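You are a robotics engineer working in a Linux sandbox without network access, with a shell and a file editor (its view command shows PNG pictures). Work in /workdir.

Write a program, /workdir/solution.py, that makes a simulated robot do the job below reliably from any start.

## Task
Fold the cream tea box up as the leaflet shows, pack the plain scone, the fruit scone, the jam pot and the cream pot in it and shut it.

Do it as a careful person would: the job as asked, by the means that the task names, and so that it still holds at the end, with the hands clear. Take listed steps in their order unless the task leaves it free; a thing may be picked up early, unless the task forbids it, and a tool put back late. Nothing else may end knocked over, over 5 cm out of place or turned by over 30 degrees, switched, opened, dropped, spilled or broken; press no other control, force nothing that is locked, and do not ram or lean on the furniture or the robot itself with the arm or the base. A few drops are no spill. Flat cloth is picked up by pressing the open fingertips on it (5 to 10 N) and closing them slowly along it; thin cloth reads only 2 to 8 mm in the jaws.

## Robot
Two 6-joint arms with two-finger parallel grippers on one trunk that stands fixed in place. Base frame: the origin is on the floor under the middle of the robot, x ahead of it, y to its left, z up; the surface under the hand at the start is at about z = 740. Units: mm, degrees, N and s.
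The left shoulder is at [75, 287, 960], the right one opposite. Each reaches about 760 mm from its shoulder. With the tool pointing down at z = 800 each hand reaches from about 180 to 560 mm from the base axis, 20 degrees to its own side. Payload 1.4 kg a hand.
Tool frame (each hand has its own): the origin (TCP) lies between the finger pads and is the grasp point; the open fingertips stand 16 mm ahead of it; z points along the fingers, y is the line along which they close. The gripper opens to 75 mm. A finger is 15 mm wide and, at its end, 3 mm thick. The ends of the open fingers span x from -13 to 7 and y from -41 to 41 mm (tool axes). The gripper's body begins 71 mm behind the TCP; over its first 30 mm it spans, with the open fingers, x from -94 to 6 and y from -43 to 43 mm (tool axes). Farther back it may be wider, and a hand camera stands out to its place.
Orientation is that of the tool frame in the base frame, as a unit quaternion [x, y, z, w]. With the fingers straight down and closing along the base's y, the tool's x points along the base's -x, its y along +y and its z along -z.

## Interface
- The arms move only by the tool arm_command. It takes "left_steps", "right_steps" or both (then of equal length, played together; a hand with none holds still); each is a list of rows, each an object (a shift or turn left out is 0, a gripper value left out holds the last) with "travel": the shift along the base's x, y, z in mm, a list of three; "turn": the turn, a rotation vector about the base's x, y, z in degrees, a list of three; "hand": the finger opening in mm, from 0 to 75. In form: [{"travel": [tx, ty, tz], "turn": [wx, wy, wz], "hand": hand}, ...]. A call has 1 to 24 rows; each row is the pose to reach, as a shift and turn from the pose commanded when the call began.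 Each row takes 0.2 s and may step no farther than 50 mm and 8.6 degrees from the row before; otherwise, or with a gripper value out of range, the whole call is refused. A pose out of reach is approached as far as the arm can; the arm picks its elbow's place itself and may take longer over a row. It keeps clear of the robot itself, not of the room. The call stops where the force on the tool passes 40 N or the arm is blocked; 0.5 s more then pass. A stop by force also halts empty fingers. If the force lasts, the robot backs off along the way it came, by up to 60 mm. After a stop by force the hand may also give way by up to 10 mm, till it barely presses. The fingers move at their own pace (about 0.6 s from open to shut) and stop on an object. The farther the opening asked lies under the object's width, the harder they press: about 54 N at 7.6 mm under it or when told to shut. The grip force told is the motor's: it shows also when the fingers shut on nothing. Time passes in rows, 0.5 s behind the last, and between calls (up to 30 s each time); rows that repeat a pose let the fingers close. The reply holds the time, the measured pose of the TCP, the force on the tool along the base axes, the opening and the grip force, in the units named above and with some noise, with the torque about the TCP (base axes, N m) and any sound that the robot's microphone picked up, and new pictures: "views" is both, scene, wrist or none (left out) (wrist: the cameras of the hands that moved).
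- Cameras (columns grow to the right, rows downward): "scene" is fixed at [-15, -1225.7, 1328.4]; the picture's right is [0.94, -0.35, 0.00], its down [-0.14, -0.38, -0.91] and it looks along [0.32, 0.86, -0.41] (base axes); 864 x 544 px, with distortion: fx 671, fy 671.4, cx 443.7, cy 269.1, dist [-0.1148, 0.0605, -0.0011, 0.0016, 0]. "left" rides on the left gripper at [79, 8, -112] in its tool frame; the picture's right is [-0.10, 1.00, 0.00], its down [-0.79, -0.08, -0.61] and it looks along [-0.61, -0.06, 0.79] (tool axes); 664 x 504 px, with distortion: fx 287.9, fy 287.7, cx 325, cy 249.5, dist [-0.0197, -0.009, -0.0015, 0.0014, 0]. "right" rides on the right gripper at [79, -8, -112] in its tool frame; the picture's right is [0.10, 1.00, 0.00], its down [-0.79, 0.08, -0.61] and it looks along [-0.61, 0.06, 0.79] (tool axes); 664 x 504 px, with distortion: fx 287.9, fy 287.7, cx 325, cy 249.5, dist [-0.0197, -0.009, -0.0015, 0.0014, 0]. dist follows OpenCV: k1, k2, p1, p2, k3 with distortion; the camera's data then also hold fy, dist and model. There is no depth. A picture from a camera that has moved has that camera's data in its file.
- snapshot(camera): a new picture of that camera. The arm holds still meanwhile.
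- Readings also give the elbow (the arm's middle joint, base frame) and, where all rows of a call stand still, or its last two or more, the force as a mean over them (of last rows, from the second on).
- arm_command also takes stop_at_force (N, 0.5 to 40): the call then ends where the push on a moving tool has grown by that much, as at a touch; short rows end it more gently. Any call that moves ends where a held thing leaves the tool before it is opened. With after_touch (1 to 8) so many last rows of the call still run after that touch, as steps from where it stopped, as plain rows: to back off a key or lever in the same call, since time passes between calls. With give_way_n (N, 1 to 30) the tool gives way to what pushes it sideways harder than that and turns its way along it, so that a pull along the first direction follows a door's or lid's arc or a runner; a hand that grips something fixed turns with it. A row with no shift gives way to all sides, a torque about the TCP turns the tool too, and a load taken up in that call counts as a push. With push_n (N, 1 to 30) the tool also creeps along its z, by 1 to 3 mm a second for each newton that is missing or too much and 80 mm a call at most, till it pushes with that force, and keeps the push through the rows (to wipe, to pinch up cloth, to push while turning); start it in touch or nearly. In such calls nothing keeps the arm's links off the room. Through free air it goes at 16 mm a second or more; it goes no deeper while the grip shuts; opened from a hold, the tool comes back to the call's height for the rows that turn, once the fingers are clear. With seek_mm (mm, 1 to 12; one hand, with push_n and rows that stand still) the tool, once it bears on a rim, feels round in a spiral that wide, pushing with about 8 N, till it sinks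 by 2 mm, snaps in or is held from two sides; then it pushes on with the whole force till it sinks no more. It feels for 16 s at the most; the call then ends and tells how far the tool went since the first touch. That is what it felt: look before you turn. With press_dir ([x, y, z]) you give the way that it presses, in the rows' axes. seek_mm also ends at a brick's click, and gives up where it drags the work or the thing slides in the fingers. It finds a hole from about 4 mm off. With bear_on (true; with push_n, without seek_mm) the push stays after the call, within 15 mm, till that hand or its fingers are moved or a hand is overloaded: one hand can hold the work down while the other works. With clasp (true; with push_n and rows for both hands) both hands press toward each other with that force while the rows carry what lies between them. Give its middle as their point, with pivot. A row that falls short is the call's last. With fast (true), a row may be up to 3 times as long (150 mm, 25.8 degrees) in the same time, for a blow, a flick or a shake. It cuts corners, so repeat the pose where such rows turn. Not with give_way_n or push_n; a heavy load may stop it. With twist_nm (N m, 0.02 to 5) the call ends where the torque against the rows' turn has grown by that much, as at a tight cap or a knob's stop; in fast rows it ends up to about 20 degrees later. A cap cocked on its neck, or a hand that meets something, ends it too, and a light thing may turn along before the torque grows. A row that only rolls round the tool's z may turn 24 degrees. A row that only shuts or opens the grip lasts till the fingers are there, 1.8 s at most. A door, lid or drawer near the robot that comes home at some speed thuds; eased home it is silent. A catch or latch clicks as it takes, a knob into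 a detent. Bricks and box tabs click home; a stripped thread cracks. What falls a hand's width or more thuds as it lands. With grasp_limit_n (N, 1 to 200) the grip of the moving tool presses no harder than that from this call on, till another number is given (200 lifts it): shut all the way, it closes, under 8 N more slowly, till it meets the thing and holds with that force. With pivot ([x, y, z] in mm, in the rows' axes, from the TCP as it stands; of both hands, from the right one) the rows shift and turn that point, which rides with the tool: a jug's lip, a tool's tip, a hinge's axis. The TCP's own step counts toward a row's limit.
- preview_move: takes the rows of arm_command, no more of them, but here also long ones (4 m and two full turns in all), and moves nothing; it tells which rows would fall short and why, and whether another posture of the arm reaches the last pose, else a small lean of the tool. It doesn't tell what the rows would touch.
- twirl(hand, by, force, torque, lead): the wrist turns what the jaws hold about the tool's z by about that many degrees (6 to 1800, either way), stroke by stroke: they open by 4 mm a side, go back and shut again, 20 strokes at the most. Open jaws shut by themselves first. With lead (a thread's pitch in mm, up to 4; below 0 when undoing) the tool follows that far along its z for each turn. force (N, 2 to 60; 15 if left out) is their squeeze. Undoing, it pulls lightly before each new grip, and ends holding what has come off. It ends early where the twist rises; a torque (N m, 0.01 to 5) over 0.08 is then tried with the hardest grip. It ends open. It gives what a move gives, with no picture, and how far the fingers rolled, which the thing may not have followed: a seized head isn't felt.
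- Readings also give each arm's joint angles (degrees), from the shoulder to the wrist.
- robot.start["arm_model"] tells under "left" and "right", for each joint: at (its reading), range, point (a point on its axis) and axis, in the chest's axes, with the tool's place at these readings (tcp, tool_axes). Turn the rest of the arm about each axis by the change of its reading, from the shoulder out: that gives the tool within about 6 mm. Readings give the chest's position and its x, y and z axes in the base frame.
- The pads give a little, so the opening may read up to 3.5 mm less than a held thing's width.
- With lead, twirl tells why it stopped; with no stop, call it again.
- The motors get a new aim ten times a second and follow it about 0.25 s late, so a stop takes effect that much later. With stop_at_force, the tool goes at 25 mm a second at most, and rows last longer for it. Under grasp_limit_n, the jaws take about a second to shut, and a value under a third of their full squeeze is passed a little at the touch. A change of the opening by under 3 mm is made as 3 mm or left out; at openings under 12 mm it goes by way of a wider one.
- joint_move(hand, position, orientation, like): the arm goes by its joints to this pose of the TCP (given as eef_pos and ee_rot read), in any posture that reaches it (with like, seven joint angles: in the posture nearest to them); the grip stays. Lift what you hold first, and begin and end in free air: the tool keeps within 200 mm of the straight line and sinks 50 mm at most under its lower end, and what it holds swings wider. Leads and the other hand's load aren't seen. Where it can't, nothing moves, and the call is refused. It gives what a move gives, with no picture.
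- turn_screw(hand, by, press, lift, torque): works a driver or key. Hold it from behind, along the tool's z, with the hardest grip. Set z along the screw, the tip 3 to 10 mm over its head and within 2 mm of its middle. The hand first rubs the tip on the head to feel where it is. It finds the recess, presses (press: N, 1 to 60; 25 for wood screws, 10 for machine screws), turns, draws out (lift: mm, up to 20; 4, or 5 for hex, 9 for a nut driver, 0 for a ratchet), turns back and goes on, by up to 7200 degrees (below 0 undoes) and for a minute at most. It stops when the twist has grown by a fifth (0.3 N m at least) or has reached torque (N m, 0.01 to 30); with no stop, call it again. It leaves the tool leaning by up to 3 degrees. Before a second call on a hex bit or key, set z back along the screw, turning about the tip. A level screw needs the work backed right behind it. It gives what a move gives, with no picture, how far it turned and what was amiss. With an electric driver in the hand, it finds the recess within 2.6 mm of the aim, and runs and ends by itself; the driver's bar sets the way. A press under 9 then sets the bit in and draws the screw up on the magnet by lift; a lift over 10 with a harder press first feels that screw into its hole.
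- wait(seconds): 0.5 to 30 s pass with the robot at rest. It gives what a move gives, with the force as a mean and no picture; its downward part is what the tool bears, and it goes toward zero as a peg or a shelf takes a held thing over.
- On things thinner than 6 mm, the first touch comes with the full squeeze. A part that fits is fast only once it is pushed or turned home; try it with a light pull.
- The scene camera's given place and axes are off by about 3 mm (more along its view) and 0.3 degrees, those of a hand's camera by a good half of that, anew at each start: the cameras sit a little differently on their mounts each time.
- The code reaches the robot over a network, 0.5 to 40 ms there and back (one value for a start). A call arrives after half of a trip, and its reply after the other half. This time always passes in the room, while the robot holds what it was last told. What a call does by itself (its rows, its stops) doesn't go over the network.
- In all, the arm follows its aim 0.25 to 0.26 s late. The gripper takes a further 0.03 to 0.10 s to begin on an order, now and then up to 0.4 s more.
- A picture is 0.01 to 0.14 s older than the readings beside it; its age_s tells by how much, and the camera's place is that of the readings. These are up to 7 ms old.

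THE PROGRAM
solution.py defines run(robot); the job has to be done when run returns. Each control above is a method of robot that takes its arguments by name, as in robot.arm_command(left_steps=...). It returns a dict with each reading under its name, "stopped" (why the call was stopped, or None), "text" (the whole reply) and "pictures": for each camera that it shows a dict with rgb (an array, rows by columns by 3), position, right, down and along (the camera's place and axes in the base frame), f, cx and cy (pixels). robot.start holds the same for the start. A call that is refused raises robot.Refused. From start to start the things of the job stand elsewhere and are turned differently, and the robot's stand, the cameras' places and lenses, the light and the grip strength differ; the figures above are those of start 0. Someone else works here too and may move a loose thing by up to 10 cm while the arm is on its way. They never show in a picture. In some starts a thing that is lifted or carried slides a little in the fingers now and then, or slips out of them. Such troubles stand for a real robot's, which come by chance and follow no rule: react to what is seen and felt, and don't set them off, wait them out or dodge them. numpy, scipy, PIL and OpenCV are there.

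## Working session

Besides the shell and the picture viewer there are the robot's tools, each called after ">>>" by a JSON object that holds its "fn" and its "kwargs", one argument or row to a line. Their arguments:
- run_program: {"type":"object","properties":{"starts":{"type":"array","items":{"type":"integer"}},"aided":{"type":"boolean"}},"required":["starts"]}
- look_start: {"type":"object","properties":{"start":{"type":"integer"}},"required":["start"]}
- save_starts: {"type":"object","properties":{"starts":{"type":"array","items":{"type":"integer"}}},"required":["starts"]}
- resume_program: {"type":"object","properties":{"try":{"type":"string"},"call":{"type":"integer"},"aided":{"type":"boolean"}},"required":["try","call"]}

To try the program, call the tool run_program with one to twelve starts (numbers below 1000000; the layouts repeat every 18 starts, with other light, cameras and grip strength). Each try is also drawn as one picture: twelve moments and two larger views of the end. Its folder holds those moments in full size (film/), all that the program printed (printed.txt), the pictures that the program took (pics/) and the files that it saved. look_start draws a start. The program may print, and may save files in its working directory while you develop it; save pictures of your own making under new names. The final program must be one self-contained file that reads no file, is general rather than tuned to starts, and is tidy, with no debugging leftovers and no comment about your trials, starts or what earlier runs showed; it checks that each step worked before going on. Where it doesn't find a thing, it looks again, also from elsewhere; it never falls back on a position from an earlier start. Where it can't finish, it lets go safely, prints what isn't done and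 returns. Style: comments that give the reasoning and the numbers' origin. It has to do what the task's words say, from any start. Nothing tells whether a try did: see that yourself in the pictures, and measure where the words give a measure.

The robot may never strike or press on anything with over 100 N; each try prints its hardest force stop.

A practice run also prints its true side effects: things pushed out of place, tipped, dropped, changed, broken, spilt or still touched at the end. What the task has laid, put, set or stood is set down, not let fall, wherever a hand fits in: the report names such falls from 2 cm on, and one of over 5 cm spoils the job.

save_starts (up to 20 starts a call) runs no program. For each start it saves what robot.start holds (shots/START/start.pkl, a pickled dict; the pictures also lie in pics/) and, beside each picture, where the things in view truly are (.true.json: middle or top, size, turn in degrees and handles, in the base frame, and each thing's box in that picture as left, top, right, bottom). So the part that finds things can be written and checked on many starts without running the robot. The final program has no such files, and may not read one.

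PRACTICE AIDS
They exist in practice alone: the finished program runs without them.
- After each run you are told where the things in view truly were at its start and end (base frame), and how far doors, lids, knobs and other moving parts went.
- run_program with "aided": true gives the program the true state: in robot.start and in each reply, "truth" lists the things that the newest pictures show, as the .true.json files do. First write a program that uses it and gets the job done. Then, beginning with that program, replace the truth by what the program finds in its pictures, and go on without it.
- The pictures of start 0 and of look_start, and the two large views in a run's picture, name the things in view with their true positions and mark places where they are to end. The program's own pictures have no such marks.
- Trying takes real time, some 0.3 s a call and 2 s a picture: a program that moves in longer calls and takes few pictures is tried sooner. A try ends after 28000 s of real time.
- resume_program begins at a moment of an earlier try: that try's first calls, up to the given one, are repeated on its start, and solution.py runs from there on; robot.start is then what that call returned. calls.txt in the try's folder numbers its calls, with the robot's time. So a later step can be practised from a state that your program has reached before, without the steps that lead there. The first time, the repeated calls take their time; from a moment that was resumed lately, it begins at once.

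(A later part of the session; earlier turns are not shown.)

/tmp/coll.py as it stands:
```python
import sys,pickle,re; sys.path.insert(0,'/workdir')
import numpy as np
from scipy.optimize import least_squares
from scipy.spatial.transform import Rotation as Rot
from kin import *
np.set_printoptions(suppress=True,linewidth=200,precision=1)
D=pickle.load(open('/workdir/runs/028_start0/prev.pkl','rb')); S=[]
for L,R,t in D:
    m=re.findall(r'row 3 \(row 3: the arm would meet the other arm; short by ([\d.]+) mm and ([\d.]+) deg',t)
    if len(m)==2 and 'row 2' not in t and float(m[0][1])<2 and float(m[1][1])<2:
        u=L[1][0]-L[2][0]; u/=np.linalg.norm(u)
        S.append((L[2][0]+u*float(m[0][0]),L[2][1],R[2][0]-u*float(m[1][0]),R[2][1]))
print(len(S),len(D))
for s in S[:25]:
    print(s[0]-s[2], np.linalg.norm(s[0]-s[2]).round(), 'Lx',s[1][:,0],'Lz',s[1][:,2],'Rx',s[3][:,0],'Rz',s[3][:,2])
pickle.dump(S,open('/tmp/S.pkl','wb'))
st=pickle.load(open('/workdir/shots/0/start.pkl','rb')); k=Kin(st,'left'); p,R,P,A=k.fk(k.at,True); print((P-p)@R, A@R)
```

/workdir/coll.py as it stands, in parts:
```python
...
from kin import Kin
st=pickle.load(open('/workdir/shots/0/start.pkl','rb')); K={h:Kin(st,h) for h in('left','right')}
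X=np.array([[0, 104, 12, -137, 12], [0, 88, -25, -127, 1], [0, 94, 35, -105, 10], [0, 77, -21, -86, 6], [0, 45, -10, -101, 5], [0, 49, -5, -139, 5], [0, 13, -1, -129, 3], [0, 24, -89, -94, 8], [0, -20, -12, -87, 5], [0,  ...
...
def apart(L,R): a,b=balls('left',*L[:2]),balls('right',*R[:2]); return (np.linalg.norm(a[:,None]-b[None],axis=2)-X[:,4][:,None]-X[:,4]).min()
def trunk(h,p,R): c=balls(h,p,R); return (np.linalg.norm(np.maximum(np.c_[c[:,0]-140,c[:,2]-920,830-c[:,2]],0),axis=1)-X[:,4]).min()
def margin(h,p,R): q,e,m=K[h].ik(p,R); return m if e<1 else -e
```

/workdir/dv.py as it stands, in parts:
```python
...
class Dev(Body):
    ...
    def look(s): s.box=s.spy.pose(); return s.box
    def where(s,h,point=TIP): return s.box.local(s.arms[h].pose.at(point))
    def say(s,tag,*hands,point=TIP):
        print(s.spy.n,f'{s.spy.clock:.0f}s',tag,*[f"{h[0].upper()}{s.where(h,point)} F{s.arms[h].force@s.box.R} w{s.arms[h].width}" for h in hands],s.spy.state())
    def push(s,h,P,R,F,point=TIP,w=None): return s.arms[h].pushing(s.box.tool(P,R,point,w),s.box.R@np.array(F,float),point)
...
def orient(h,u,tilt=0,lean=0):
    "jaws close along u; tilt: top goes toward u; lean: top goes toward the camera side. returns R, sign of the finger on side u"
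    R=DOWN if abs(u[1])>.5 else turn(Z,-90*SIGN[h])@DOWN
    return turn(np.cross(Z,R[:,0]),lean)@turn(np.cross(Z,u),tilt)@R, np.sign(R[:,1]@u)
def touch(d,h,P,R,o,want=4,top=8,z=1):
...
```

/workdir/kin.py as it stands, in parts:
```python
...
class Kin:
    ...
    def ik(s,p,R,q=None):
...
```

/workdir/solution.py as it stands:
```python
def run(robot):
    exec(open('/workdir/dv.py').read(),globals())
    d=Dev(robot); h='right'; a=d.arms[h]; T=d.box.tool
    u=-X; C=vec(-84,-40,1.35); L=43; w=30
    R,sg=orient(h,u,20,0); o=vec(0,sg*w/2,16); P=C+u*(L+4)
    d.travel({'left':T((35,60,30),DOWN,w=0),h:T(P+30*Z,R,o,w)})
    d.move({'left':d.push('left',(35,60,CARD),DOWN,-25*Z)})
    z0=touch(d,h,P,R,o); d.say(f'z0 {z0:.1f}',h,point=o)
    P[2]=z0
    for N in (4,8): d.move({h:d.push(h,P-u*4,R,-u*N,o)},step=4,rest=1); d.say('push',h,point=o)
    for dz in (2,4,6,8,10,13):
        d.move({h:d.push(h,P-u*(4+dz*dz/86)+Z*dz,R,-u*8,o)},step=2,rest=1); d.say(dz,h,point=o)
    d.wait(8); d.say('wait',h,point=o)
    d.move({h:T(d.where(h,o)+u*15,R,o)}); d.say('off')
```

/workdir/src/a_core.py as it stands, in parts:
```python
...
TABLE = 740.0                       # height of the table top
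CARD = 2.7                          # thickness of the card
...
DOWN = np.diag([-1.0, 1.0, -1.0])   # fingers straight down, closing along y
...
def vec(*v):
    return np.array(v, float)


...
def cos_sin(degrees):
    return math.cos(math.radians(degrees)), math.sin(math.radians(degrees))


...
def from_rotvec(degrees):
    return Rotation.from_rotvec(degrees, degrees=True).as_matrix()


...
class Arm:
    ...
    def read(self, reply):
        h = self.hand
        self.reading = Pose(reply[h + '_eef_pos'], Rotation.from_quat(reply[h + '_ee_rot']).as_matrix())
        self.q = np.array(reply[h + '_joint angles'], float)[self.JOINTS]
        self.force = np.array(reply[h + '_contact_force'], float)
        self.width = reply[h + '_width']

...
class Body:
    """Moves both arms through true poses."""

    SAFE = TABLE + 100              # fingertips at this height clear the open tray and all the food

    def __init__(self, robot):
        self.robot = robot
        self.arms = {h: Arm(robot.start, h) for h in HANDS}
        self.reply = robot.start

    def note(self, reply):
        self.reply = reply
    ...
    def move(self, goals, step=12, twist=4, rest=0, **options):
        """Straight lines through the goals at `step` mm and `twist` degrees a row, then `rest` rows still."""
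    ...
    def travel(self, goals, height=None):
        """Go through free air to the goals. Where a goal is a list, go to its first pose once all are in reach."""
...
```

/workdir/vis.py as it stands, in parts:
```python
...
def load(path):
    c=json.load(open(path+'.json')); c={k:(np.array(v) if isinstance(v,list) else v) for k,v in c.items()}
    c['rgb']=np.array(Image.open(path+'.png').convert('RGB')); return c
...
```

>>> {"fn": "run_program", "kwargs": {
  "starts": [0],
  "aided": true
}}

```text
start 0: the program crashed; ended at 0 s after 3 calls; force stops 0; side effects: none; picture: runs/032_start0/film.png
truly, at the start (base frame, mm): cream tea box middle [443.0, 8.0, 741.0], turned 176.0 degrees; plain scone middle [447.0, 347.0, 760.0], turned 157.0 degrees; cream tea box inside top [442.0, 6.0, 743.0], turned 176.0 degrees; fruit scone middle [530.0, 312.0, 760.0], turned -163.0 degrees; jam pot middle [465.0, -460.0, 760.0], turned 110.0 degrees; cream pot middle [380.0, -490.0, 759.0], turned 110.0 degrees; cream tea box right back ear middle [330.0, -95.0, 741.0], turned to 0.0 degrees (shut 90.0, open 0.0); cream tea box right lid wing middle [333.0, -205.0, 741.0], turned to 0.0 degrees (shut 90.0, open 0.0); cream tea box right front ear middle [344.0, 127.0, 741.0], turned to -0.0 degrees (shut 90.0, open 0.0); cream tea box right side middle [337.0, 15.0, 741.0], turned to 0.0 degrees (shut 90.0, open 0.0); cream tea box lid middle [429.0, -208.0, 741.0], turned to 0.0 degrees (shut 90.0, open 0.0); cream tea box back wall middle [436.0, -103.0, 741.0], turned to -0.0 degrees (shut 90.0, open 0.0); cream tea box front wall middle [450.0, 118.0, 741.0], turned to -0.0 degrees (shut 90.0, open 0.0); cream tea box wall top middle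 [451.0, 143.0, 741.0], turned to 0.0 degrees (shut 90.0, open 0.0); cream tea box lid flap middle [423.0, -309.0, 741.0], turned to 0.0 degrees (shut 90.0, open 0.0); cream tea box inner wall middle [453.0, 168.0, 741.0], turned to 0.0 degrees (shut 90.0, open 0.0)
truly, at the end (base frame, mm): cream tea box middle [443.0, 8.0, 741.0], turned 176.0 degrees; plain scone middle [447.0, 347.0, 760.0], turned 157.0 degrees; cream tea box inside top [442.0, 6.0, 743.0], turned 176.0 degrees; fruit scone middle [530.0, 312.0, 760.0], turned -163.0 degrees; jam pot middle [465.0, -460.0, 760.0], turned 110.0 degrees; cream pot middle [380.0, -490.0, 759.0], turned 110.0 degrees; cream tea box right back ear middle [330.0, -95.0, 741.0], turned to 0.0 degrees (shut 90.0, open 0.0); cream tea box right lid wing middle [333.0, -205.0, 741.0], turned to 0.0 degrees (shut 90.0, open 0.0); cream tea box right front ear middle [344.0, 127.0, 741.0], turned to -0.0 degrees (shut 90.0, open 0.0); cream tea box right side middle [337.0, 15.0, 741.0], turned to 0.0 degrees (shut 90.0, open 0.0); cream tea box lid middle [429.0, -208.0, 741.0], turned to 0.0 degrees (shut 90.0, open 0.0); cream tea box back wall middle [436.0, -103.0, 741.0], turned to -0.0 degrees (shut 90.0, open 0.0); cream tea box front wall middle [450.0, 118.0, 741.0], turned to -0.0 degrees (shut 90.0, open 0.0); cream tea box wall top middle [451.0, 143.0, 741.0], turned to 0.0 degrees (shut 90.0, open 0.0); cream tea box lid flap middle [423.0, -309.0, 741.0], turned to 0.0 degrees (shut 90.0, open 0.0); cream tea box inner wall middle [453.0, 168.0, 741.0], turned to 0.0 degrees (shut 90.0, open 0.0)
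truly, parts that move: cream tea box right back ear turns from 90 (shut) to 0 (open) degrees: 0 at the start, 0 to 0 on the way, 0 at the end; cream tea box right lid wing turns from 90 (shut) to 0 (open) degrees: 0 at the start, 0 to 0 on the way, 0 at the end; cream tea box right front ear turns from 90 (shut) to 0 (open) degrees: -0 at the start, -0 to -0 on the way, -0 at the end; cream tea box right side turns from 90 (shut) to 0 (open) degrees: 0 at the start, 0 to 0 on the way, 0 at the end; cream tea box lid turns from 90 (shut) to 0 (open) degrees: 0 at the start, 0 to 0 on the way, 0 at the end; cream tea box back wall turns from 90 (shut) to 0 (open) degrees: -0 at the start, -0 to -0 on the way, -0 at the end; cream tea box front wall turns from 90 (shut) to 0 (open) degrees: -0 at the start, -0 to -0 on the way, -0 at the end; cream tea box wall top turns from 90 (shut) to 0 (open) degrees: 0 at the start, 0 to 0 on the way, 0 at the end
   ! 1 preview_move ['left hand would fall short: row 3, 4 (row 3: the arm would meet the other arm; short by 21.0 mm and 1.0 degrees; another posture of the arm reaches the last pose)']
   ! 2 preview_move ['left hand would fall short: row 5, 6 (row 5: joint 4 at its end (1 is at the shoulder); short by 26.0 mm and 0.0 degrees; another posture of the arm reaches the last pose)']
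   ! 3 preview_move ['left hand would fall short: row 5, 6 (row 5: joint 4 at its end (1 is at the shoulder); short by 23.0 mm and 0.0 degrees; another posture of the arm reaches the last pose)']
Traceback (most recent call last):
  File "solution.py", line 6, in run
    d.travel({'left':T((35,60,30),DOWN,w=0),h:T(P+30*Z,R,o,w)})
    ~~~~~~~~^^^^^^^^^^^^^^^^^^^^^^^^^^^^^^^^^^^^^^^^^^^^^^^^^^^
  File "<string>", line 255, in travel
<run_path>.Trouble: no way for the arms
```

```bash
cd /workdir; sed -i 's/SAFE = TABLE + 100              # fingertips/SAFE = TABLE + 68               # fingertips/' src/a_core.py; cat > mock.py <<'E'
# kinematics-only stand-in for the robot: python3 mock.py [x y yaw]
import sys,pickle,json,runpy,numpy as np
sys.path.insert(0,'/workdir')
from scipy.spatial.transform import Rotation as Rot
import coll
from kin import J
class Refused(Exception): pass
class Mock:
    Refused=Refused
    def __init__(s,box,start=0):
        s.start=pickle.load(open(f'/workdir/shots/{start}/start.pkl','rb')); s.t=0; s.box=box
        s.P={h:(np.array(s.start[h+'_eef_pos']),Rot.from_quat(s.start[h+'_ee_rot']).as_matrix()) for h in coll.K}; s.w={h:75 for h in coll.K}; s.start['truth']=s.truth(); s.worst=[99,99,99]
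    def truth(s): return [dict(name='cream tea box',centre=[s.box[0],s.box[1],741],yaw=s.box[2]+180,tilt=0)]
    def play(s,kw,real):
        H=[h for h in s.P if h+'_steps' in kw]; n=len(kw[H[0]+'_steps']); assert 1<=n<=24 and all(len(kw[h+'_steps'])==n for h in H)
        last=dict(s.P); worst=[99,99,99]; bad=''
        for i in range(n):
            g=dict(last)
            for h in H:
                r=kw[h+'_steps'][i]; g[h]=(s.P[h][0]+r.get('travel',0),Rot.from_rotvec(r.get('turn',[0,0,0]),degrees=True).as_matrix()@s.P[h][1])
                if real and 'hand' in r: s.w[h]=r['hand']; assert 0<=r['hand']<=75
            rv={h:Rot.from_matrix(g[h][1]@last[h][1].T).as_rotvec() for h in g}
            d=max(np.linalg.norm(g[h][0]-last[h][0]) for h in g); a=np.degrees(max(np.linalg.norm(v) for v in rv.values()))
            if real and (d>50 or a>8.6): raise Refused('step')
            m=int(max(d/25,a/12))+1
            for j in range(1,m+1):
                p={h:(last[h][0]+(g[h][0]-last[h][0])*j/m,Rot.from_rotvec(rv[h]*j/m).as_matrix()@last[h][1]) for h in g}
                v=[coll.apart(p['left'],p['right']),min(coll.trunk(h,*p[h]) for h in H),min(coll.margin(h,*p[h]) for h in H)]
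                worst=np.minimum(worst,v)
                if not bad and min(v)<0: bad=f"row {i+1} apart/trunk/margin {np.round(v)} at "+' '.join(f'{h}{p[h][0].round()}' for h in p)
            last=g
        if real: s.P=last; s.t+=n*.2+.5; s.worst=np.minimum(s.worst,worst)
        return bad
    def reply(s,text=''):
        r=dict(stopped=None,text=text,clock=s.t,truth=s.truth(),pictures={})
        for h,(p,R) in s.P.items():
            q=np.zeros(7); q[J]=coll.K[h].ik(p,R)[0]
            r.update({h+'_eef_pos':p,h+'_ee_rot':Rot.from_matrix(R).as_quat(),h+'_joint angles':q,h+'_width':s.w[h],h+'_torque':[0,0,0],h+'_contact_force':[0,0,max(0,(740-(p+16*R[:,2])[2])*1.6)]})
        return r
    def arm_command(s,**kw): b=s.play(kw,True); return s.reply(b and 'MOCK '+b)
    def preview_move(s,**kw): b=s.play(kw,False); return dict(text=b and 'would fall short '+b,stopped=None)
    def wait(s,seconds): s.t+=seconds; return s.reply()
    def snapshot(s,camera): return s.reply()
if __name__=='__main__':
    m=Mock([float(x) for x in sys.argv[1:4]] or (443,8,-3.4)); runpy.run_path('solution.py')['run'](m); print('worst',np.round(m.worst),'time',m.t)
E
python3 mock.py
```

```text
   ! 1 preview_move ['would fall short row 3 apart/trunk/margin [34. 44. -4.] at left[484.  67. 827.] right[310. -21. 822.]']
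   ! 2 preview_move ['would fall short row 5 apart/trunk/margin [34. 44. -4.] at left[484.  67. 827.] right[310. -21. 822.]']
   ! 3 preview_move ['would fall short row 5 apart/trunk/margin [34. 44. -4.] at left[484.  67. 827.] right[310. -21. 822.]']Traceback (most recent call last):
  File "/workdir/mock.py", line 45, in <module>
    m=Mock([float(x) for x in sys.argv[1:4]] or (443,8,-3.4)); runpy.run_path('solution.py')['run'](m); print('worst',np.round(m.worst),'time',m.t)
                                                               ~~~~~~~~~~~~~~~~~~~~~~~~~~~~~~~~~~~~^^^
  File "solution.py", line 6, in run
    d.travel({'left':T((35,60,30),DOWN,w=0),h:T(P+30*Z,R,o,w)})
    ~~~~~~~~^^^^^^^^^^^^^^^^^^^^^^^^^^^^^^^^^^^^^^^^^^^^^^^^^^^
  File "<string>", line 255, in travel
<run_path>.Trouble: no way for the arms
```

```bash
cd /workdir; sed -i 's/(35,60,30),DOWN,w=0),h:T(P+30\*Z,R,o,w)})/(25,65,30),DOWN,w=0),h:T(P+30*Z,R,o,w)},TABLE+35)/; s/(35,60,CARD)/(25,65,CARD)/' solution.py; python3 mock.py | tail -4
```

```text
18 30s wait R[-93.8 -29.4  15.2] F[0. 0. 0.] w30.0 box[443.   8.] -3.4 
   ! 19 arm_command ['']
19 31s off box[443.   8.] -3.4 
worst [-2. 44.  3.] time 30.900000000000006
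```

>>> {"fn": "run_program", "kwargs": {
  "starts": [0],
  "aided": true
}}

```text
start 0: the program ran to its end; ended at 30 s after 17 calls; force stops 0; side effects: tea carton is still touched; picture: runs/033_start0/film.png
truly, at the start (base frame, mm): cream tea box middle [443.0, 8.0, 741.0], turned 176.0 degrees; plain scone middle [447.0, 347.0, 760.0], turned 157.0 degrees; cream tea box inside top [442.0, 6.0, 743.0], turned 176.0 degrees; fruit scone middle [530.0, 312.0, 760.0], turned -163.0 degrees; jam pot middle [465.0, -460.0, 760.0], turned 110.0 degrees; cream pot middle [380.0, -490.0, 759.0], turned 110.0 degrees; cream tea box right back ear middle [330.0, -95.0, 741.0], turned to 0.0 degrees (shut 90.0, open 0.0); cream tea box right lid wing middle [333.0, -205.0, 741.0], turned to 0.0 degrees (shut 90.0, open 0.0); cream tea box right front ear middle [344.0, 127.0, 741.0], turned to -0.0 degrees (shut 90.0, open 0.0); cream tea box right side middle [337.0, 15.0, 741.0], turned to 0.0 degrees (shut 90.0, open 0.0); cream tea box lid middle [429.0, -208.0, 741.0], turned to 0.0 degrees (shut 90.0, open 0.0); cream tea box back wall middle [436.0, -103.0, 741.0], turned to -0.0 degrees (shut 90.0, open 0.0); cream tea box front wall middle [450.0, 118.0, 741.0], turned to -0.0 degrees (shut 90.0, open 0.0); cream tea box wall top middle [451.0, 143.0, 741.0], turned to 0.0 degrees (shut 90.0, open 0.0); cream tea box lid flap middle [423.0, -309.0, 741.0], turned to 0.0 degrees (shut 90.0, open 0.0); cream tea box inner wall middle [453.0, 168.0, 741.0], turned to 0.0 degrees (shut 90.0, open 0.0)
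truly, at the end (base frame, mm): cream tea box middle [444.0, 8.0, 741.0], turned 177.0 degrees; plain scone middle [447.0, 347.0, 760.0], turned 157.0 degrees; cream tea box inside top [444.0, 6.0, 743.0], turned 177.0 degrees; fruit scone middle [530.0, 312.0, 760.0], turned -163.0 degrees; jam pot middle [465.0, -460.0, 760.0], turned 110.0 degrees; cream pot middle [380.0, -490.0, 759.0], turned 110.0 degrees; cream tea box right side middle [338.0, 13.0, 742.0], turned to 0.4 degrees (shut 90.0, open 0.0); cream tea box front wall middle [450.0, 118.0, 741.0], turned to 0.0 degrees (shut 90.0, open 0.0); cream tea box wall top middle [451.0, 143.0, 742.0], turned to -0.0 degrees (shut 90.0, open 0.0); cream tea box left front ear middle [555.0, 115.0, 742.0], turned to 0.0 degrees (shut 90.0, open 0.0); cream tea box right back ear middle [333.0, -97.0, 742.0], turned to 0.0 degrees (shut 90.0, open 0.0); cream tea box inner wall middle [452.0, 168.0, 742.0], turned to -0.0 degrees (shut 90.0, open 0.0); cream tea box left side middle [549.0, 2.0, 741.0], turned to 0.0 degrees (shut 90.0, open 0.0); cream tea box back wall middle [438.0, -103.0, 741.0], turned to 0.0 degrees (shut 90.0, open 0.0); cream tea box right front ear middle [344.0, 126.0, 742.0], turned to 0.0 degrees (shut 90.0, open 0.0); cream tea box left back ear middle [543.0, -108.0, 742.0], turned to 0.0 degrees (shut 90.0, open 0.0)
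truly, parts that move: cream tea box right back ear turns from 90 (shut) to 0 (open) degrees: 0 at the start, 0 to 0 on the way, 0 at the end; cream tea box right lid wing turns from 90 (shut) to 0 (open) degrees: 0 at the start, 0 to 0 on the way, -0 at the end; cream tea box right front ear turns from 90 (shut) to 0 (open) degrees: -0 at the start, -0 to -0 on the way, 0 at the end; cream tea box right side turns from 90 (shut) to 0 (open) degrees: 0 at the start, 0 to 6.2 on the way, 0.4 at the end; cream tea box lid turns from 90 (shut) to 0 (open) degrees: 0 at the start, 0 to 0 on the way, 0 at the end; cream tea box back wall turns from 90 (shut) to 0 (open) degrees: -0 at the start, -0 to -0 on the way, 0 at the end; cream tea box front wall turns from 90 (shut) to 0 (open) degrees: -0 at the start, -0 to -0 on the way, 0 at the end; cream tea box wall top turns from 90 (shut) to 0 (open) degrees: 0 at the start, 0 to 0 on the way, -0 at the end
7 10s z0 -1.5 R[-131.3  -40.    -0.8] F[-1.4 -2.1  5.9] w29.5 box[443.   8.] -3.4 
8 12s push R[-123.7  -39.6   -0.1] F[-6.1  0.6  4.5] w29.9 box[443.   8.] -3.4 
9 14s push R[-122.   -39.7    0.5] F[-11.   -0.9   4.8] w30.2 box[443.   8.] -3.4 
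10 15s 2 R[-121.8  -39.5    0.8] F[-8.8 -1.3  0.6] w30.2 box[443.   8.] -3.4 
11 16s 4 R[-121.3  -39.9    1.4] F[-7.5  1.6 -2. ] w30.2 box[443.   8.] -3.4 
12 17s 6 R[-121.2  -39.8    3.4] F[-8.6 -1.1 -3. ] w30.2 box[443.   8.] -3.4 RS=3
13 18s 8 R[-120.8  -40.1    4.6] F[-7.3 -0.2 -2.8] w30.2 box[444.   8.] -3.4 RS=5
14 20s 10 R[-120.8  -40.2    6. ] F[-6.8 -0.8 -2.8] w30.2 box[444.   8.] -2.9 RS=6
15 21s 13 R[-97.4 -29.9  18.3] F[-0.6  0.6 -1.4] w29.5 box[444.   8.] -2.9 
16 29s wait R[-97.  -29.6  18.6] F[ 0.4  0.7 -1.8] w29.5 box[444.   8.] -2.9 
17 30s off box[444.   8.] -2.9
```

```bash
cd /workdir; sed -i "s/for l in r\['text'\].split('\\\\n') if not/for l in r['text'].split('\\\\n') if l and not/" dv.py
cat > solution.py <<'E'
def run(robot):
    exec(open('/workdir/dv.py').read(),globals())
    d=Dev(robot); h='right'; a=d.arms[h]; T=d.box.tool
    u=-X; C=vec(-84,-45,1.35); L=43; w=30; H=(25,65,CARD)
    R,sg=orient(h,u,8,0); o=vec(0,sg*w/2,16); P=C+u*(L+4)
    d.travel({'left':T((25,65,30),DOWN,w=0),h:T(P+30*Z,R,o,w)},TABLE+35)
    d.move({'left':d.push('left',H,DOWN,-27*Z)})
    for rep in range(2):
        P=C+u*(L+4); z0=touch(d,h,P,R,o); d.say(f'z0 {z0:.1f}',h,point=o)
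        P[2]=z0; N=14
        d.move({h:d.push(h,P-u*4,R,-u*N,o),'left':d.push('left',H,DOWN,-27*Z+u*6)},step=6,rest=1); d.say('push',h,'left',point=o)
        for th in ((5,10,15) if rep==0 else (15,20,25,30)):
            c,s=cos_sin(th)
            d.move({h:d.push(h,C+u*L*c+Z*(L*s-1.35),R,-u*N+Z*(min(th*.4,4.5)/c-N*s/c),o)},step=3); d.say(th,h,point=o)
        d.wait(6); d.say('wait',h,point=o)
        d.move({h:T(d.where(h,o)+u*15,R,o),'left':d.push('left',H,DOWN,-27*Z)}); d.say('off'); d.look(); T=d.box.tool
E
python3 mock.py | tail -2
```

```text
26 45s off box[443.   8.] -3.4 
worst [-4. 61.  3.] time 44.90000000000001
```

>>> {"fn": "run_program", "kwargs": {
  "starts": [0],
  "aided": true
}}

```text
start 0: the program ran to its end; ended at 46 s after 25 calls; force stops 0; side effects: tea carton is still touched; picture: runs/034_start0/film.png
truly, at the start (base frame, mm): cream tea box middle [443.0, 8.0, 741.0], turned 176.0 degrees; plain scone middle [447.0, 347.0, 760.0], turned 157.0 degrees; cream tea box inside top [442.0, 6.0, 743.0], turned 176.0 degrees; fruit scone middle [530.0, 312.0, 760.0], turned -163.0 degrees; jam pot middle [465.0, -460.0, 760.0], turned 110.0 degrees; cream pot middle [380.0, -490.0, 759.0], turned 110.0 degrees; cream tea box right back ear middle [330.0, -95.0, 741.0], turned to 0.0 degrees (shut 90.0, open 0.0); cream tea box right lid wing middle [333.0, -205.0, 741.0], turned to 0.0 degrees (shut 90.0, open 0.0); cream tea box right front ear middle [344.0, 127.0, 741.0], turned to -0.0 degrees (shut 90.0, open 0.0); cream tea box right side middle [337.0, 15.0, 741.0], turned to 0.0 degrees (shut 90.0, open 0.0); cream tea box lid middle [429.0, -208.0, 741.0], turned to 0.0 degrees (shut 90.0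, open 0.0); cream tea box back wall middle [436.0, -103.0, 741.0], turned to -0.0 degrees (shut 90.0, open 0.0); cream tea box front wall middle [450.0, 118.0, 741.0], turned to -0.0 degrees (shut 90.0, open 0.0); cream tea box wall top middle [451.0, 143.0, 741.0], turned to 0.0 degrees (shut 90.0, open 0.0); cream tea box lid flap middle [423.0, -309.0, 741.0], turned to 0.0 degrees (shut 90.0, open 0.0); cream tea box inner wall middle [453.0, 168.0, 741.0], turned to 0.0 degrees (shut 90.0, open 0.0)
truly, at the end (base frame, mm): cream tea box middle [452.0, 6.0, 741.0], turned -178.0 degrees; plain scone middle [447.0, 347.0, 760.0], turned 157.0 degrees; cream tea box inside top [452.0, 5.0, 743.0], turned -178.0 degrees; fruit scone middle [530.0, 312.0, 760.0], turned -163.0 degrees; jam pot middle [465.0, -460.0, 760.0], turned 110.0 degrees; cream pot middle [380.0, -490.0, 759.0], turned 110.0 degrees; cream tea box front wall middle [449.0, 117.0, 741.0], turned to 0.1 degrees (shut 90.0, open 0.0); cream tea box right side middle [347.0, 3.0, 743.0], turned to 3.2 degrees (shut 90.0, open 0.0); cream tea box right back ear middle [350.0, -107.0, 743.0], turned to 0.1 degrees (shut 90.0, open 0.0); cream tea box wall top middle [448.0, 142.0, 742.0], turned to -0.0 degrees (shut 90.0, open 0.0); cream tea box left front ear middle [554.0, 122.0, 742.0], turned to 0.0 degrees (shut 90.0, open 0.0); cream tea box inner wall middle [447.0, 166.0, 742.0], turned to -0.0 degrees (shut 90.0, open 0.0); cream tea box left side middle [558.0, 9.0, 741.0], turned to 0.1 degrees (shut 90.0, open 0.0); cream tea box right front ear middle [344.0, 116.0, 743.0], turned to 0.1 degrees (shut 90.0, open 0.0); cream tea box back wall middle [456.0, -104.0, 741.0], turned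 to 0.0 degrees (shut 90.0, open 0.0); cream tea box right lid wing middle [363.0, -216.0, 742.0], turned to -0.0 degrees (shut 90.0, open 0.0)
truly, parts that move: cream tea box right back ear turns from 90 (shut) to 0 (open) degrees: 0 at the start, 0 to 0.1 on the way, 0.1 at the end; cream tea box right lid wing turns from 90 (shut) to 0 (open) degrees: 0 at the start, 0 to 0 on the way, -0 at the end; cream tea box right front ear turns from 90 (shut) to 0 (open) degrees: -0 at the start, -0 to 0.1 on the way, 0.1 at the end; cream tea box right side turns from 90 (shut) to 0 (open) degrees: 0 at the start, 0 to 16.7 on the way, 3.2 at the end; cream tea box lid turns from 90 (shut) to 0 (open) degrees: 0 at the start, 0 to 0 on the way, 0 at the end; cream tea box back wall turns from 90 (shut) to 0 (open) degrees: -0 at the start, -0 to -0 on the way, 0 at the end; cream tea box front wall turns from 90 (shut) to 0 (open) degrees: -0 at the start, -0 to 0.1 on the way, 0.1 at the end; cream tea box wall top turns from 90 (shut) to 0 (open) degrees: 0 at the start, 0 to 0 on the way, -0 at the end
8 11s z0 -3.1 R[-131.   -45.    -1.7] F[-0.1  0.4  6.8] w29.5 box[443.   8.] -3.4 
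9 14s push R[-119.5  -46.6   -1.5] F[-18.5  -3.1  14.3] w31.0 L[17.3 84.1 -9.9] F[ 7.7 -0.5 31.3] w0.0 box[443.   8.] -3.4 
10 16s 5 R[-117.1  -48.1    0.4] F[-13.9  -3.5  -0.8] w30.8 box[445.   8.] -2.3 
11 16s 10 R[-116.6  -48.1    2.4] F[-12.8  -3.4  -2.8] w30.8 box[445.   7.] -2.3 RS=2
12 17s 15 R[-115.6  -49.     6.5] F[-10.1  -1.6  -3.7] w30.8 box[446.   7.] -1.7 RS=7
13 24s wait R[-114.2  -49.8    6.7] F[-12.8  -3.7  -3.1] w30.8 box[447.   7.] -1.7 RS=8
14 26s off box[447.   7.] -1.1 
18 31s z0 -3.2 R[-130.8  -46.    -1.4] F[-1.4 -0.8  4. ] w29.5 box[447.   7.] -1.1 
19 34s push R[-119.6  -45.6   -1.4] F[-17.1   1.4  14.9] w31.0 L[17.5 84.3 -9.8] F[ 5.9  1.1 31. ] w0.0 box[447.   7.] -1.1 
20 36s 15 R[-114.8  -48.5    6.1] F[-11.5  -2.5  -4.4] w30.8 box[450.   7.] 0.6 RS=7
21 36s 20 R[-114.1  -49.     8.3] F[-13.4  -4.8  -4.7] w30.8 box[450.   6.] 0.6 RS=10
22 37s 25 R[-113.8  -49.1    9.5] F[-13.   -4.2  -4.3] w30.8 box[451.   6.] 0.6 RS=12
23 38s 30 R[-112.7  -49.5   12.4] F[-13.5  -4.4  -4.8] w30.8 box[451.   6.] 1.1 RS=15
24 44s wait R[-111.   -51.    13.3] F[-10.6  -3.4  -2.6] w30.8 box[452.   6.] 1.7 RS=17
25 46s off box[452.   6.] 1.7 RS=3
```

```bash
cd /workdir; ls; cat src/a_core.py
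```

```text
__pycache__
coll.py
dev.py
dev2.py
dv.py
kin.py
mock.py
ops.py
pics
runs
sheet.py
shots
solution.py
src
start0
vis.py
import math

import cv2
import numpy as np
from scipy.optimize import least_squares
from scipy.spatial.transform import Rotation

TABLE = 740.0                       # height of the table top
CARD = 2.7                          # thickness of the card
X, Y, Z = np.eye(3)
DOWN = np.diag([-1.0, 1.0, -1.0])   # fingers straight down, closing along y
TIP = np.array([0.0, 0.0, 16.0])    # the fingertips in the tool frame
HANDS = ('left', 'right')
SIGN = {'left': 1, 'right': -1}     # the side of the base's y that a hand lives on
OTHER = {'left': 'right', 'right': 'left'}


class Trouble(Exception):
    """A step did not work."""


def vec(*v):
    return np.array(v, float)


def unit(v):
    return v / np.linalg.norm(v)


def cos_sin(degrees):
    return math.cos(math.radians(degrees)), math.sin(math.radians(degrees))


def turn(axis, degrees):
    """Rotation matrix about a unit axis."""
    (c, s), (x, y, z) = cos_sin(degrees), axis
    k = np.array([[0, -z, y], [z, 0, -x], [-y, x, 0]])
    return np.eye(3) + s * k + (1 - c) * k @ k


def from_rotvec(degrees):
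    return Rotation.from_rotvec(degrees, degrees=True).as_matrix()


def to_rotvec(R):
    return Rotation.from_matrix(R).as_rotvec(degrees=True)


def orthonormal(M):
    u, _, v = np.linalg.svd(M)
    return u @ v


class Pose:
    """Place p and axes R of a tool or a frame; for a tool also the opening w (None: keep it)."""

    def __init__(self, p, R, w=None):
        self.p, self.R, self.w = np.array(p, float), R, w

    def at(self, point):
        return self.p + np.asarray(point, float) @ self.R.T

    def local(self, point):
        return (np.asarray(point, float) - self.p) @ self.R

    def shifted(self, by):
        return Pose(self.p + by, self.R, self.w)

    def opened(self, w):
        return Pose(self.p, self.R, w)

    def tool(self, place, R, point=TIP, w=None):
        """The tool pose that puts a point of the tool at a place; place and R are given in this frame."""
        R = self.R @ R
        return Pose(self.at(place) - R @ point, R, w)

    @property
    def yaw(self):
        return math.degrees(math.atan2(self.R[1, 0], self.R[0, 0]))


# ---------------------------------------------------------------- arms

class Arm:
    """One arm: its chain, its latest readings and how far these lie from the truth."""

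    JOINTS = [0, 1, 3, 4, 5, 6]     # the third of the seven readings belongs to no joint
    # Give of the joints in degrees per N m, from the lag under load: servo plus the flex that no reading shows.
    FLEX = vec(0.05, 0.05, 0.17, 1.1, 0.5, 0.5)
    GIVE = np.degrees(1 / vec(200, 350, 250, 15, 15, 9)) + FLEX

    def __init__(self, start, hand):
        model, chest = start['arm_model'][hand], vec(*start['chest position'])
        self.hand = hand
        self.home = np.array(model['at'], float)[self.JOINTS]
        self.range = np.array(model['range'], float)[self.JOINTS]
        self.points = np.array(model['point'], float)[self.JOINTS] + chest
        self.axes = np.array([unit(a) for a in np.array(model['axis'], float)[self.JOINTS]])
        self.tool = Pose(chest + model['tcp'], orthonormal(np.array(model['tool_axes'], float).T))
        # Joint offsets (6, degrees), sag under the arm's own weight (4), shift of the shoulder (3, mm),
        # shift of the camera on its mount (3, mm) and its turn there (3, degrees).
        self.fault = np.zeros(19)
        self.finger = 0.0           # by so much the fingers are longer than the camera makes them
        self.read(start)
        self.command = self.reading

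    def read(self, reply):
        h = self.hand
        self.reading = Pose(reply[h + '_eef_pos'], Rotation.from_quat(reply[h + '_ee_rot']).as_matrix())
        self.q = np.array(reply[h + '_joint angles'], float)[self.JOINTS]
        self.force = np.array(reply[h + '_contact_force'], float)
        self.width = reply[h + '_width']

    def chain(self, q):
        """The tool's pose and each joint's point and axis at the joint angles q."""
        R, t, points, axes = np.eye(3), np.zeros(3), [], []
        for point, axis, angle in zip(self.points, self.axes, q - self.home):
            points.append(R @ point + t)
            axes.append(R @ axis)
            r = turn(axis, angle)
            t, R = t + R @ (point - r @ point), R @ r
        return Pose(R @ self.tool.p + t, R @ self.tool.R), np.array(points), np.array(axes)

    def solve(self, pose, q=None):
        """Joint angles for a pose, and the degrees left to the nearest joint end (below 0: out of reach)."""
        q = self.home if q is None else q
        for _ in range(40):
            now, points, axes = self.chain(q)
            miss = np.r_[pose.p - now.p, 200 * np.radians(to_rotvec(pose.R @ now.R.T))]
            if np.abs(miss).max() < 0.1:
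                return q, min((q - self.range[:, 0]).min(), (self.range[:, 1] - q).min())
            J = np.r_[np.cross(axes, now.p - points).T, 200 * axes.T]
            step = np.degrees(np.linalg.solve(J.T @ J + 25 * np.eye(6), J.T @ miss))
            q = q + step * min(1, 20 / np.abs(step).max())
        return q, -np.linalg.norm(miss)

    def effects(self, q):
        """6 x 13 matrix: how the first 13 faults shift (mm) and turn (degrees) the tool at the angles q."""
        pose, points, axes = self.chain(q)
        # Rough masses (kg) and centres of the links give the weight's torque on each joint.
        links = [(1, 1.2, (points[1] + points[2]) / 2), (2, 1.0, (points[2] + points[3]) / 2),
                 (3, 0.4, points[3]), (4, 0.4, points[4]), (5, 0.7, pose.at((-44, 0, -90)))]
        torque = [sum(m * np.cross(c - points[j], -9.81e-3 * Z) @ axes[j] for k, m, c in links if k >= j)
                  for j in range(1, 5)]
        J = np.r_[np.radians(np.cross(axes, pose.p - points)).T, axes.T]
        return np.c_[J, J[:, 1:5] * torque, np.eye(6)[:, :3]]

    def corrected(self, pose, q, way=1):
        """The true pose for a read one (way 1), or the reading for a true one (way -1)."""
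        e = way * self.effects(q) @ self.fault[:13]
        return Pose(pose.p + e[:3] + way * self.finger * pose.R[:, 2], from_rotvec(e[3:]) @ pose.R, pose.w)

    @property
    def pose(self):
        return self.corrected(self.reading, self.q)

    @property
    def aim(self):
        return self.corrected(self.command, self.q).opened(None)

    def as_read(self, pose):
        return self.corrected(pose, self.solve(pose, self.q)[0], -1)

    def pushing(self, pose, force, point=TIP):
        """The pose to command so that the soft arm stands at `pose` while `point` pushes with `force`."""
        now, points, axes = self.chain(self.solve(pose, self.q)[0])
        give = self.GIVE * (np.cross(axes, now.at(point) - points) @ force) / 1000
        return Pose(pose.p + np.radians(give) @ np.cross(axes, now.p - points),
                    from_rotvec(give @ axes) @ pose.R, pose.w)


class Body:
    """Moves both arms through true poses."""

    SAFE = TABLE + 68               # fingertips at this height clear the open tray and all the food

    def __init__(self, robot):
        self.robot = robot
        self.arms = {h: Arm(robot.start, h) for h in HANDS}
        self.reply = robot.start

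    def note(self, reply):
        self.reply = reply
        for arm in self.arms.values():
            arm.read(reply)
        return reply

    def rows(self, hand, poses):
        now = self.arms[hand].command
        return [dict(travel=(p.p - now.p).tolist(), turn=to_rotvec(p.R @ now.R.T).tolist(),
                     **({} if p.w is None else {'hand': float(p.w)})) for p in poses]

    def paths(self, goals):
        """Goals (a pose or a list for each hand) as lists of equal length, in terms of the readings."""
        goals = {h: g if isinstance(g, list) else [g] for h, g in goals.items()}
        n = max(map(len, goals.values()))
        paths = {h: [self.arms[h].as_read(p) for p in g] for h, g in goals.items()}
        return {h: p + p[-1:] * (n - len(p)) for h, p in paths.items()}

    def move(self, goals, step=12, twist=4, rest=0, **options):
        """Straight lines through the goals at `step` mm and `twist` degrees a row, then `rest` rows still."""
        paths = self.paths(goals)
        last = {h: self.arms[h].command for h in paths}
        poses = {h: [] for h in paths}
        for goal in (dict(zip(paths, g)) for g in zip(*paths.values())):
            spin = {h: to_rotvec(goal[h].R @ last[h].R.T) for h in goal}
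            n = math.ceil(max(max(np.linalg.norm(goal[h].p - last[h].p) / step, np.linalg.norm(spin[h]) / twist, 0.1)
                              for h in goal))
            for h in goal:
                poses[h] += [Pose(last[h].p + (goal[h].p - last[h].p) * i / n,
                                  from_rotvec(spin[h] * i / n) @ last[h].R, goal[h].w) for i in range(1, n + 1)]
            last = goal
        poses = {h: p + p[-1:] * rest for h, p in poses.items()}
        for i in range(0, len(next(iter(poses.values()))), 24):
            part = {h: p[i:i + 24] for h, p in poses.items()}
            reply = self.note(self.robot.arm_command(**{h + '_steps': self.rows(h, p) for h, p in part.items()},
                                                     **options))
            short = [h for h in part if h + ' hand out of reach' in reply['text']]
            for h in part:
                # A call that was cut short leaves the command where the hand has got to.
                self.arms[h].command = self.arms[h].reading if reply['stopped'] or h in short else part[h][-1]
            if reply['stopped'] or short:
                raise Trouble(reply['stopped'] or f'the {short[0]} hand could not get there')

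    def possible(self, goals):
        paths = self.paths(goals)
        reply = self.robot.preview_move(**{h + '_steps': self.rows(h, p) for h, p in paths.items()})
        return 'fall short' not in reply['text']

    def route(self, goals, height):
        """Ways from here to the goals through free air: up, across (the hands apart if need be) and down."""
        for apart in (0, 60, 130):
            way = {}
            for h, goal in goals.items():
                now, goal = self.arms[h].aim, goal[0] if isinstance(goal, list) else goal
                a, b = (p.shifted(Z * max(0, height - p.at(TIP)[2])) for p in (now, goal))
                # The roll is taken about the way that the wrist can go: by the pose with no roll.
                rolls = [(Pose(p.p, p.R @ DOWN).yaw) for p in (a, b)]
                half = turn(Z, sum(rolls) / 2) @ DOWN
                out = Y * SIGN[h] * apart
                way[h] = [a.opened(None), a.shifted(out).opened(None),
                          Pose((a.p + b.p) / 2 + out, half if abs(rolls[0] - rolls[1]) > 100 else
                               from_rotvec(to_rotvec(b.R @ a.R.T) / 2) @ a.R, goal.w), b.shifted(out), b, goal]
                if not apart:
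                    way[h] = [way[h][i] for i in ((0, 2, 4, 5))]
            yield way

    def travel(self, goals, height=None):
        """Go through free air to the goals. Where a goal is a list, go to its first pose once all are in reach."""
        later = {h: g[1:] if isinstance(g, list) else [] for h, g in goals.items()}
        for way in self.route(goals, self.SAFE if height is None else height):
            if self.possible({h: way[h] + later[h] for h in way}):
                self.move(way, step=45, twist=8.3)
                return self.settle()
        raise Trouble('no way for the arms')

    def settle(self):
        """In free air a hand rests within 4 mm of its command; if not, the command was lost track of."""
        lost = {h: arm.aim for h, arm in self.arms.items() if np.linalg.norm(arm.command.p - arm.reading.p) > 6}
        if lost:
            self.wait(0.5)
            lost = {h: p for h, p in lost.items() if np.linalg.norm(self.arms[h].pose.p - p.p) > 5}
            for h in lost:
                self.arms[h].command = self.arms[h].reading
            if lost:
                self.move(lost)

    def grip(self, hand, width, limit=200):
        self.note(self.robot.arm_command(**{hand + '_steps': [{'hand': width}] * 2}, grasp_limit_n=limit))
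        return self.arms[hand].width

    def wait(self, seconds):
        self.note(self.robot.wait(seconds=seconds))
```

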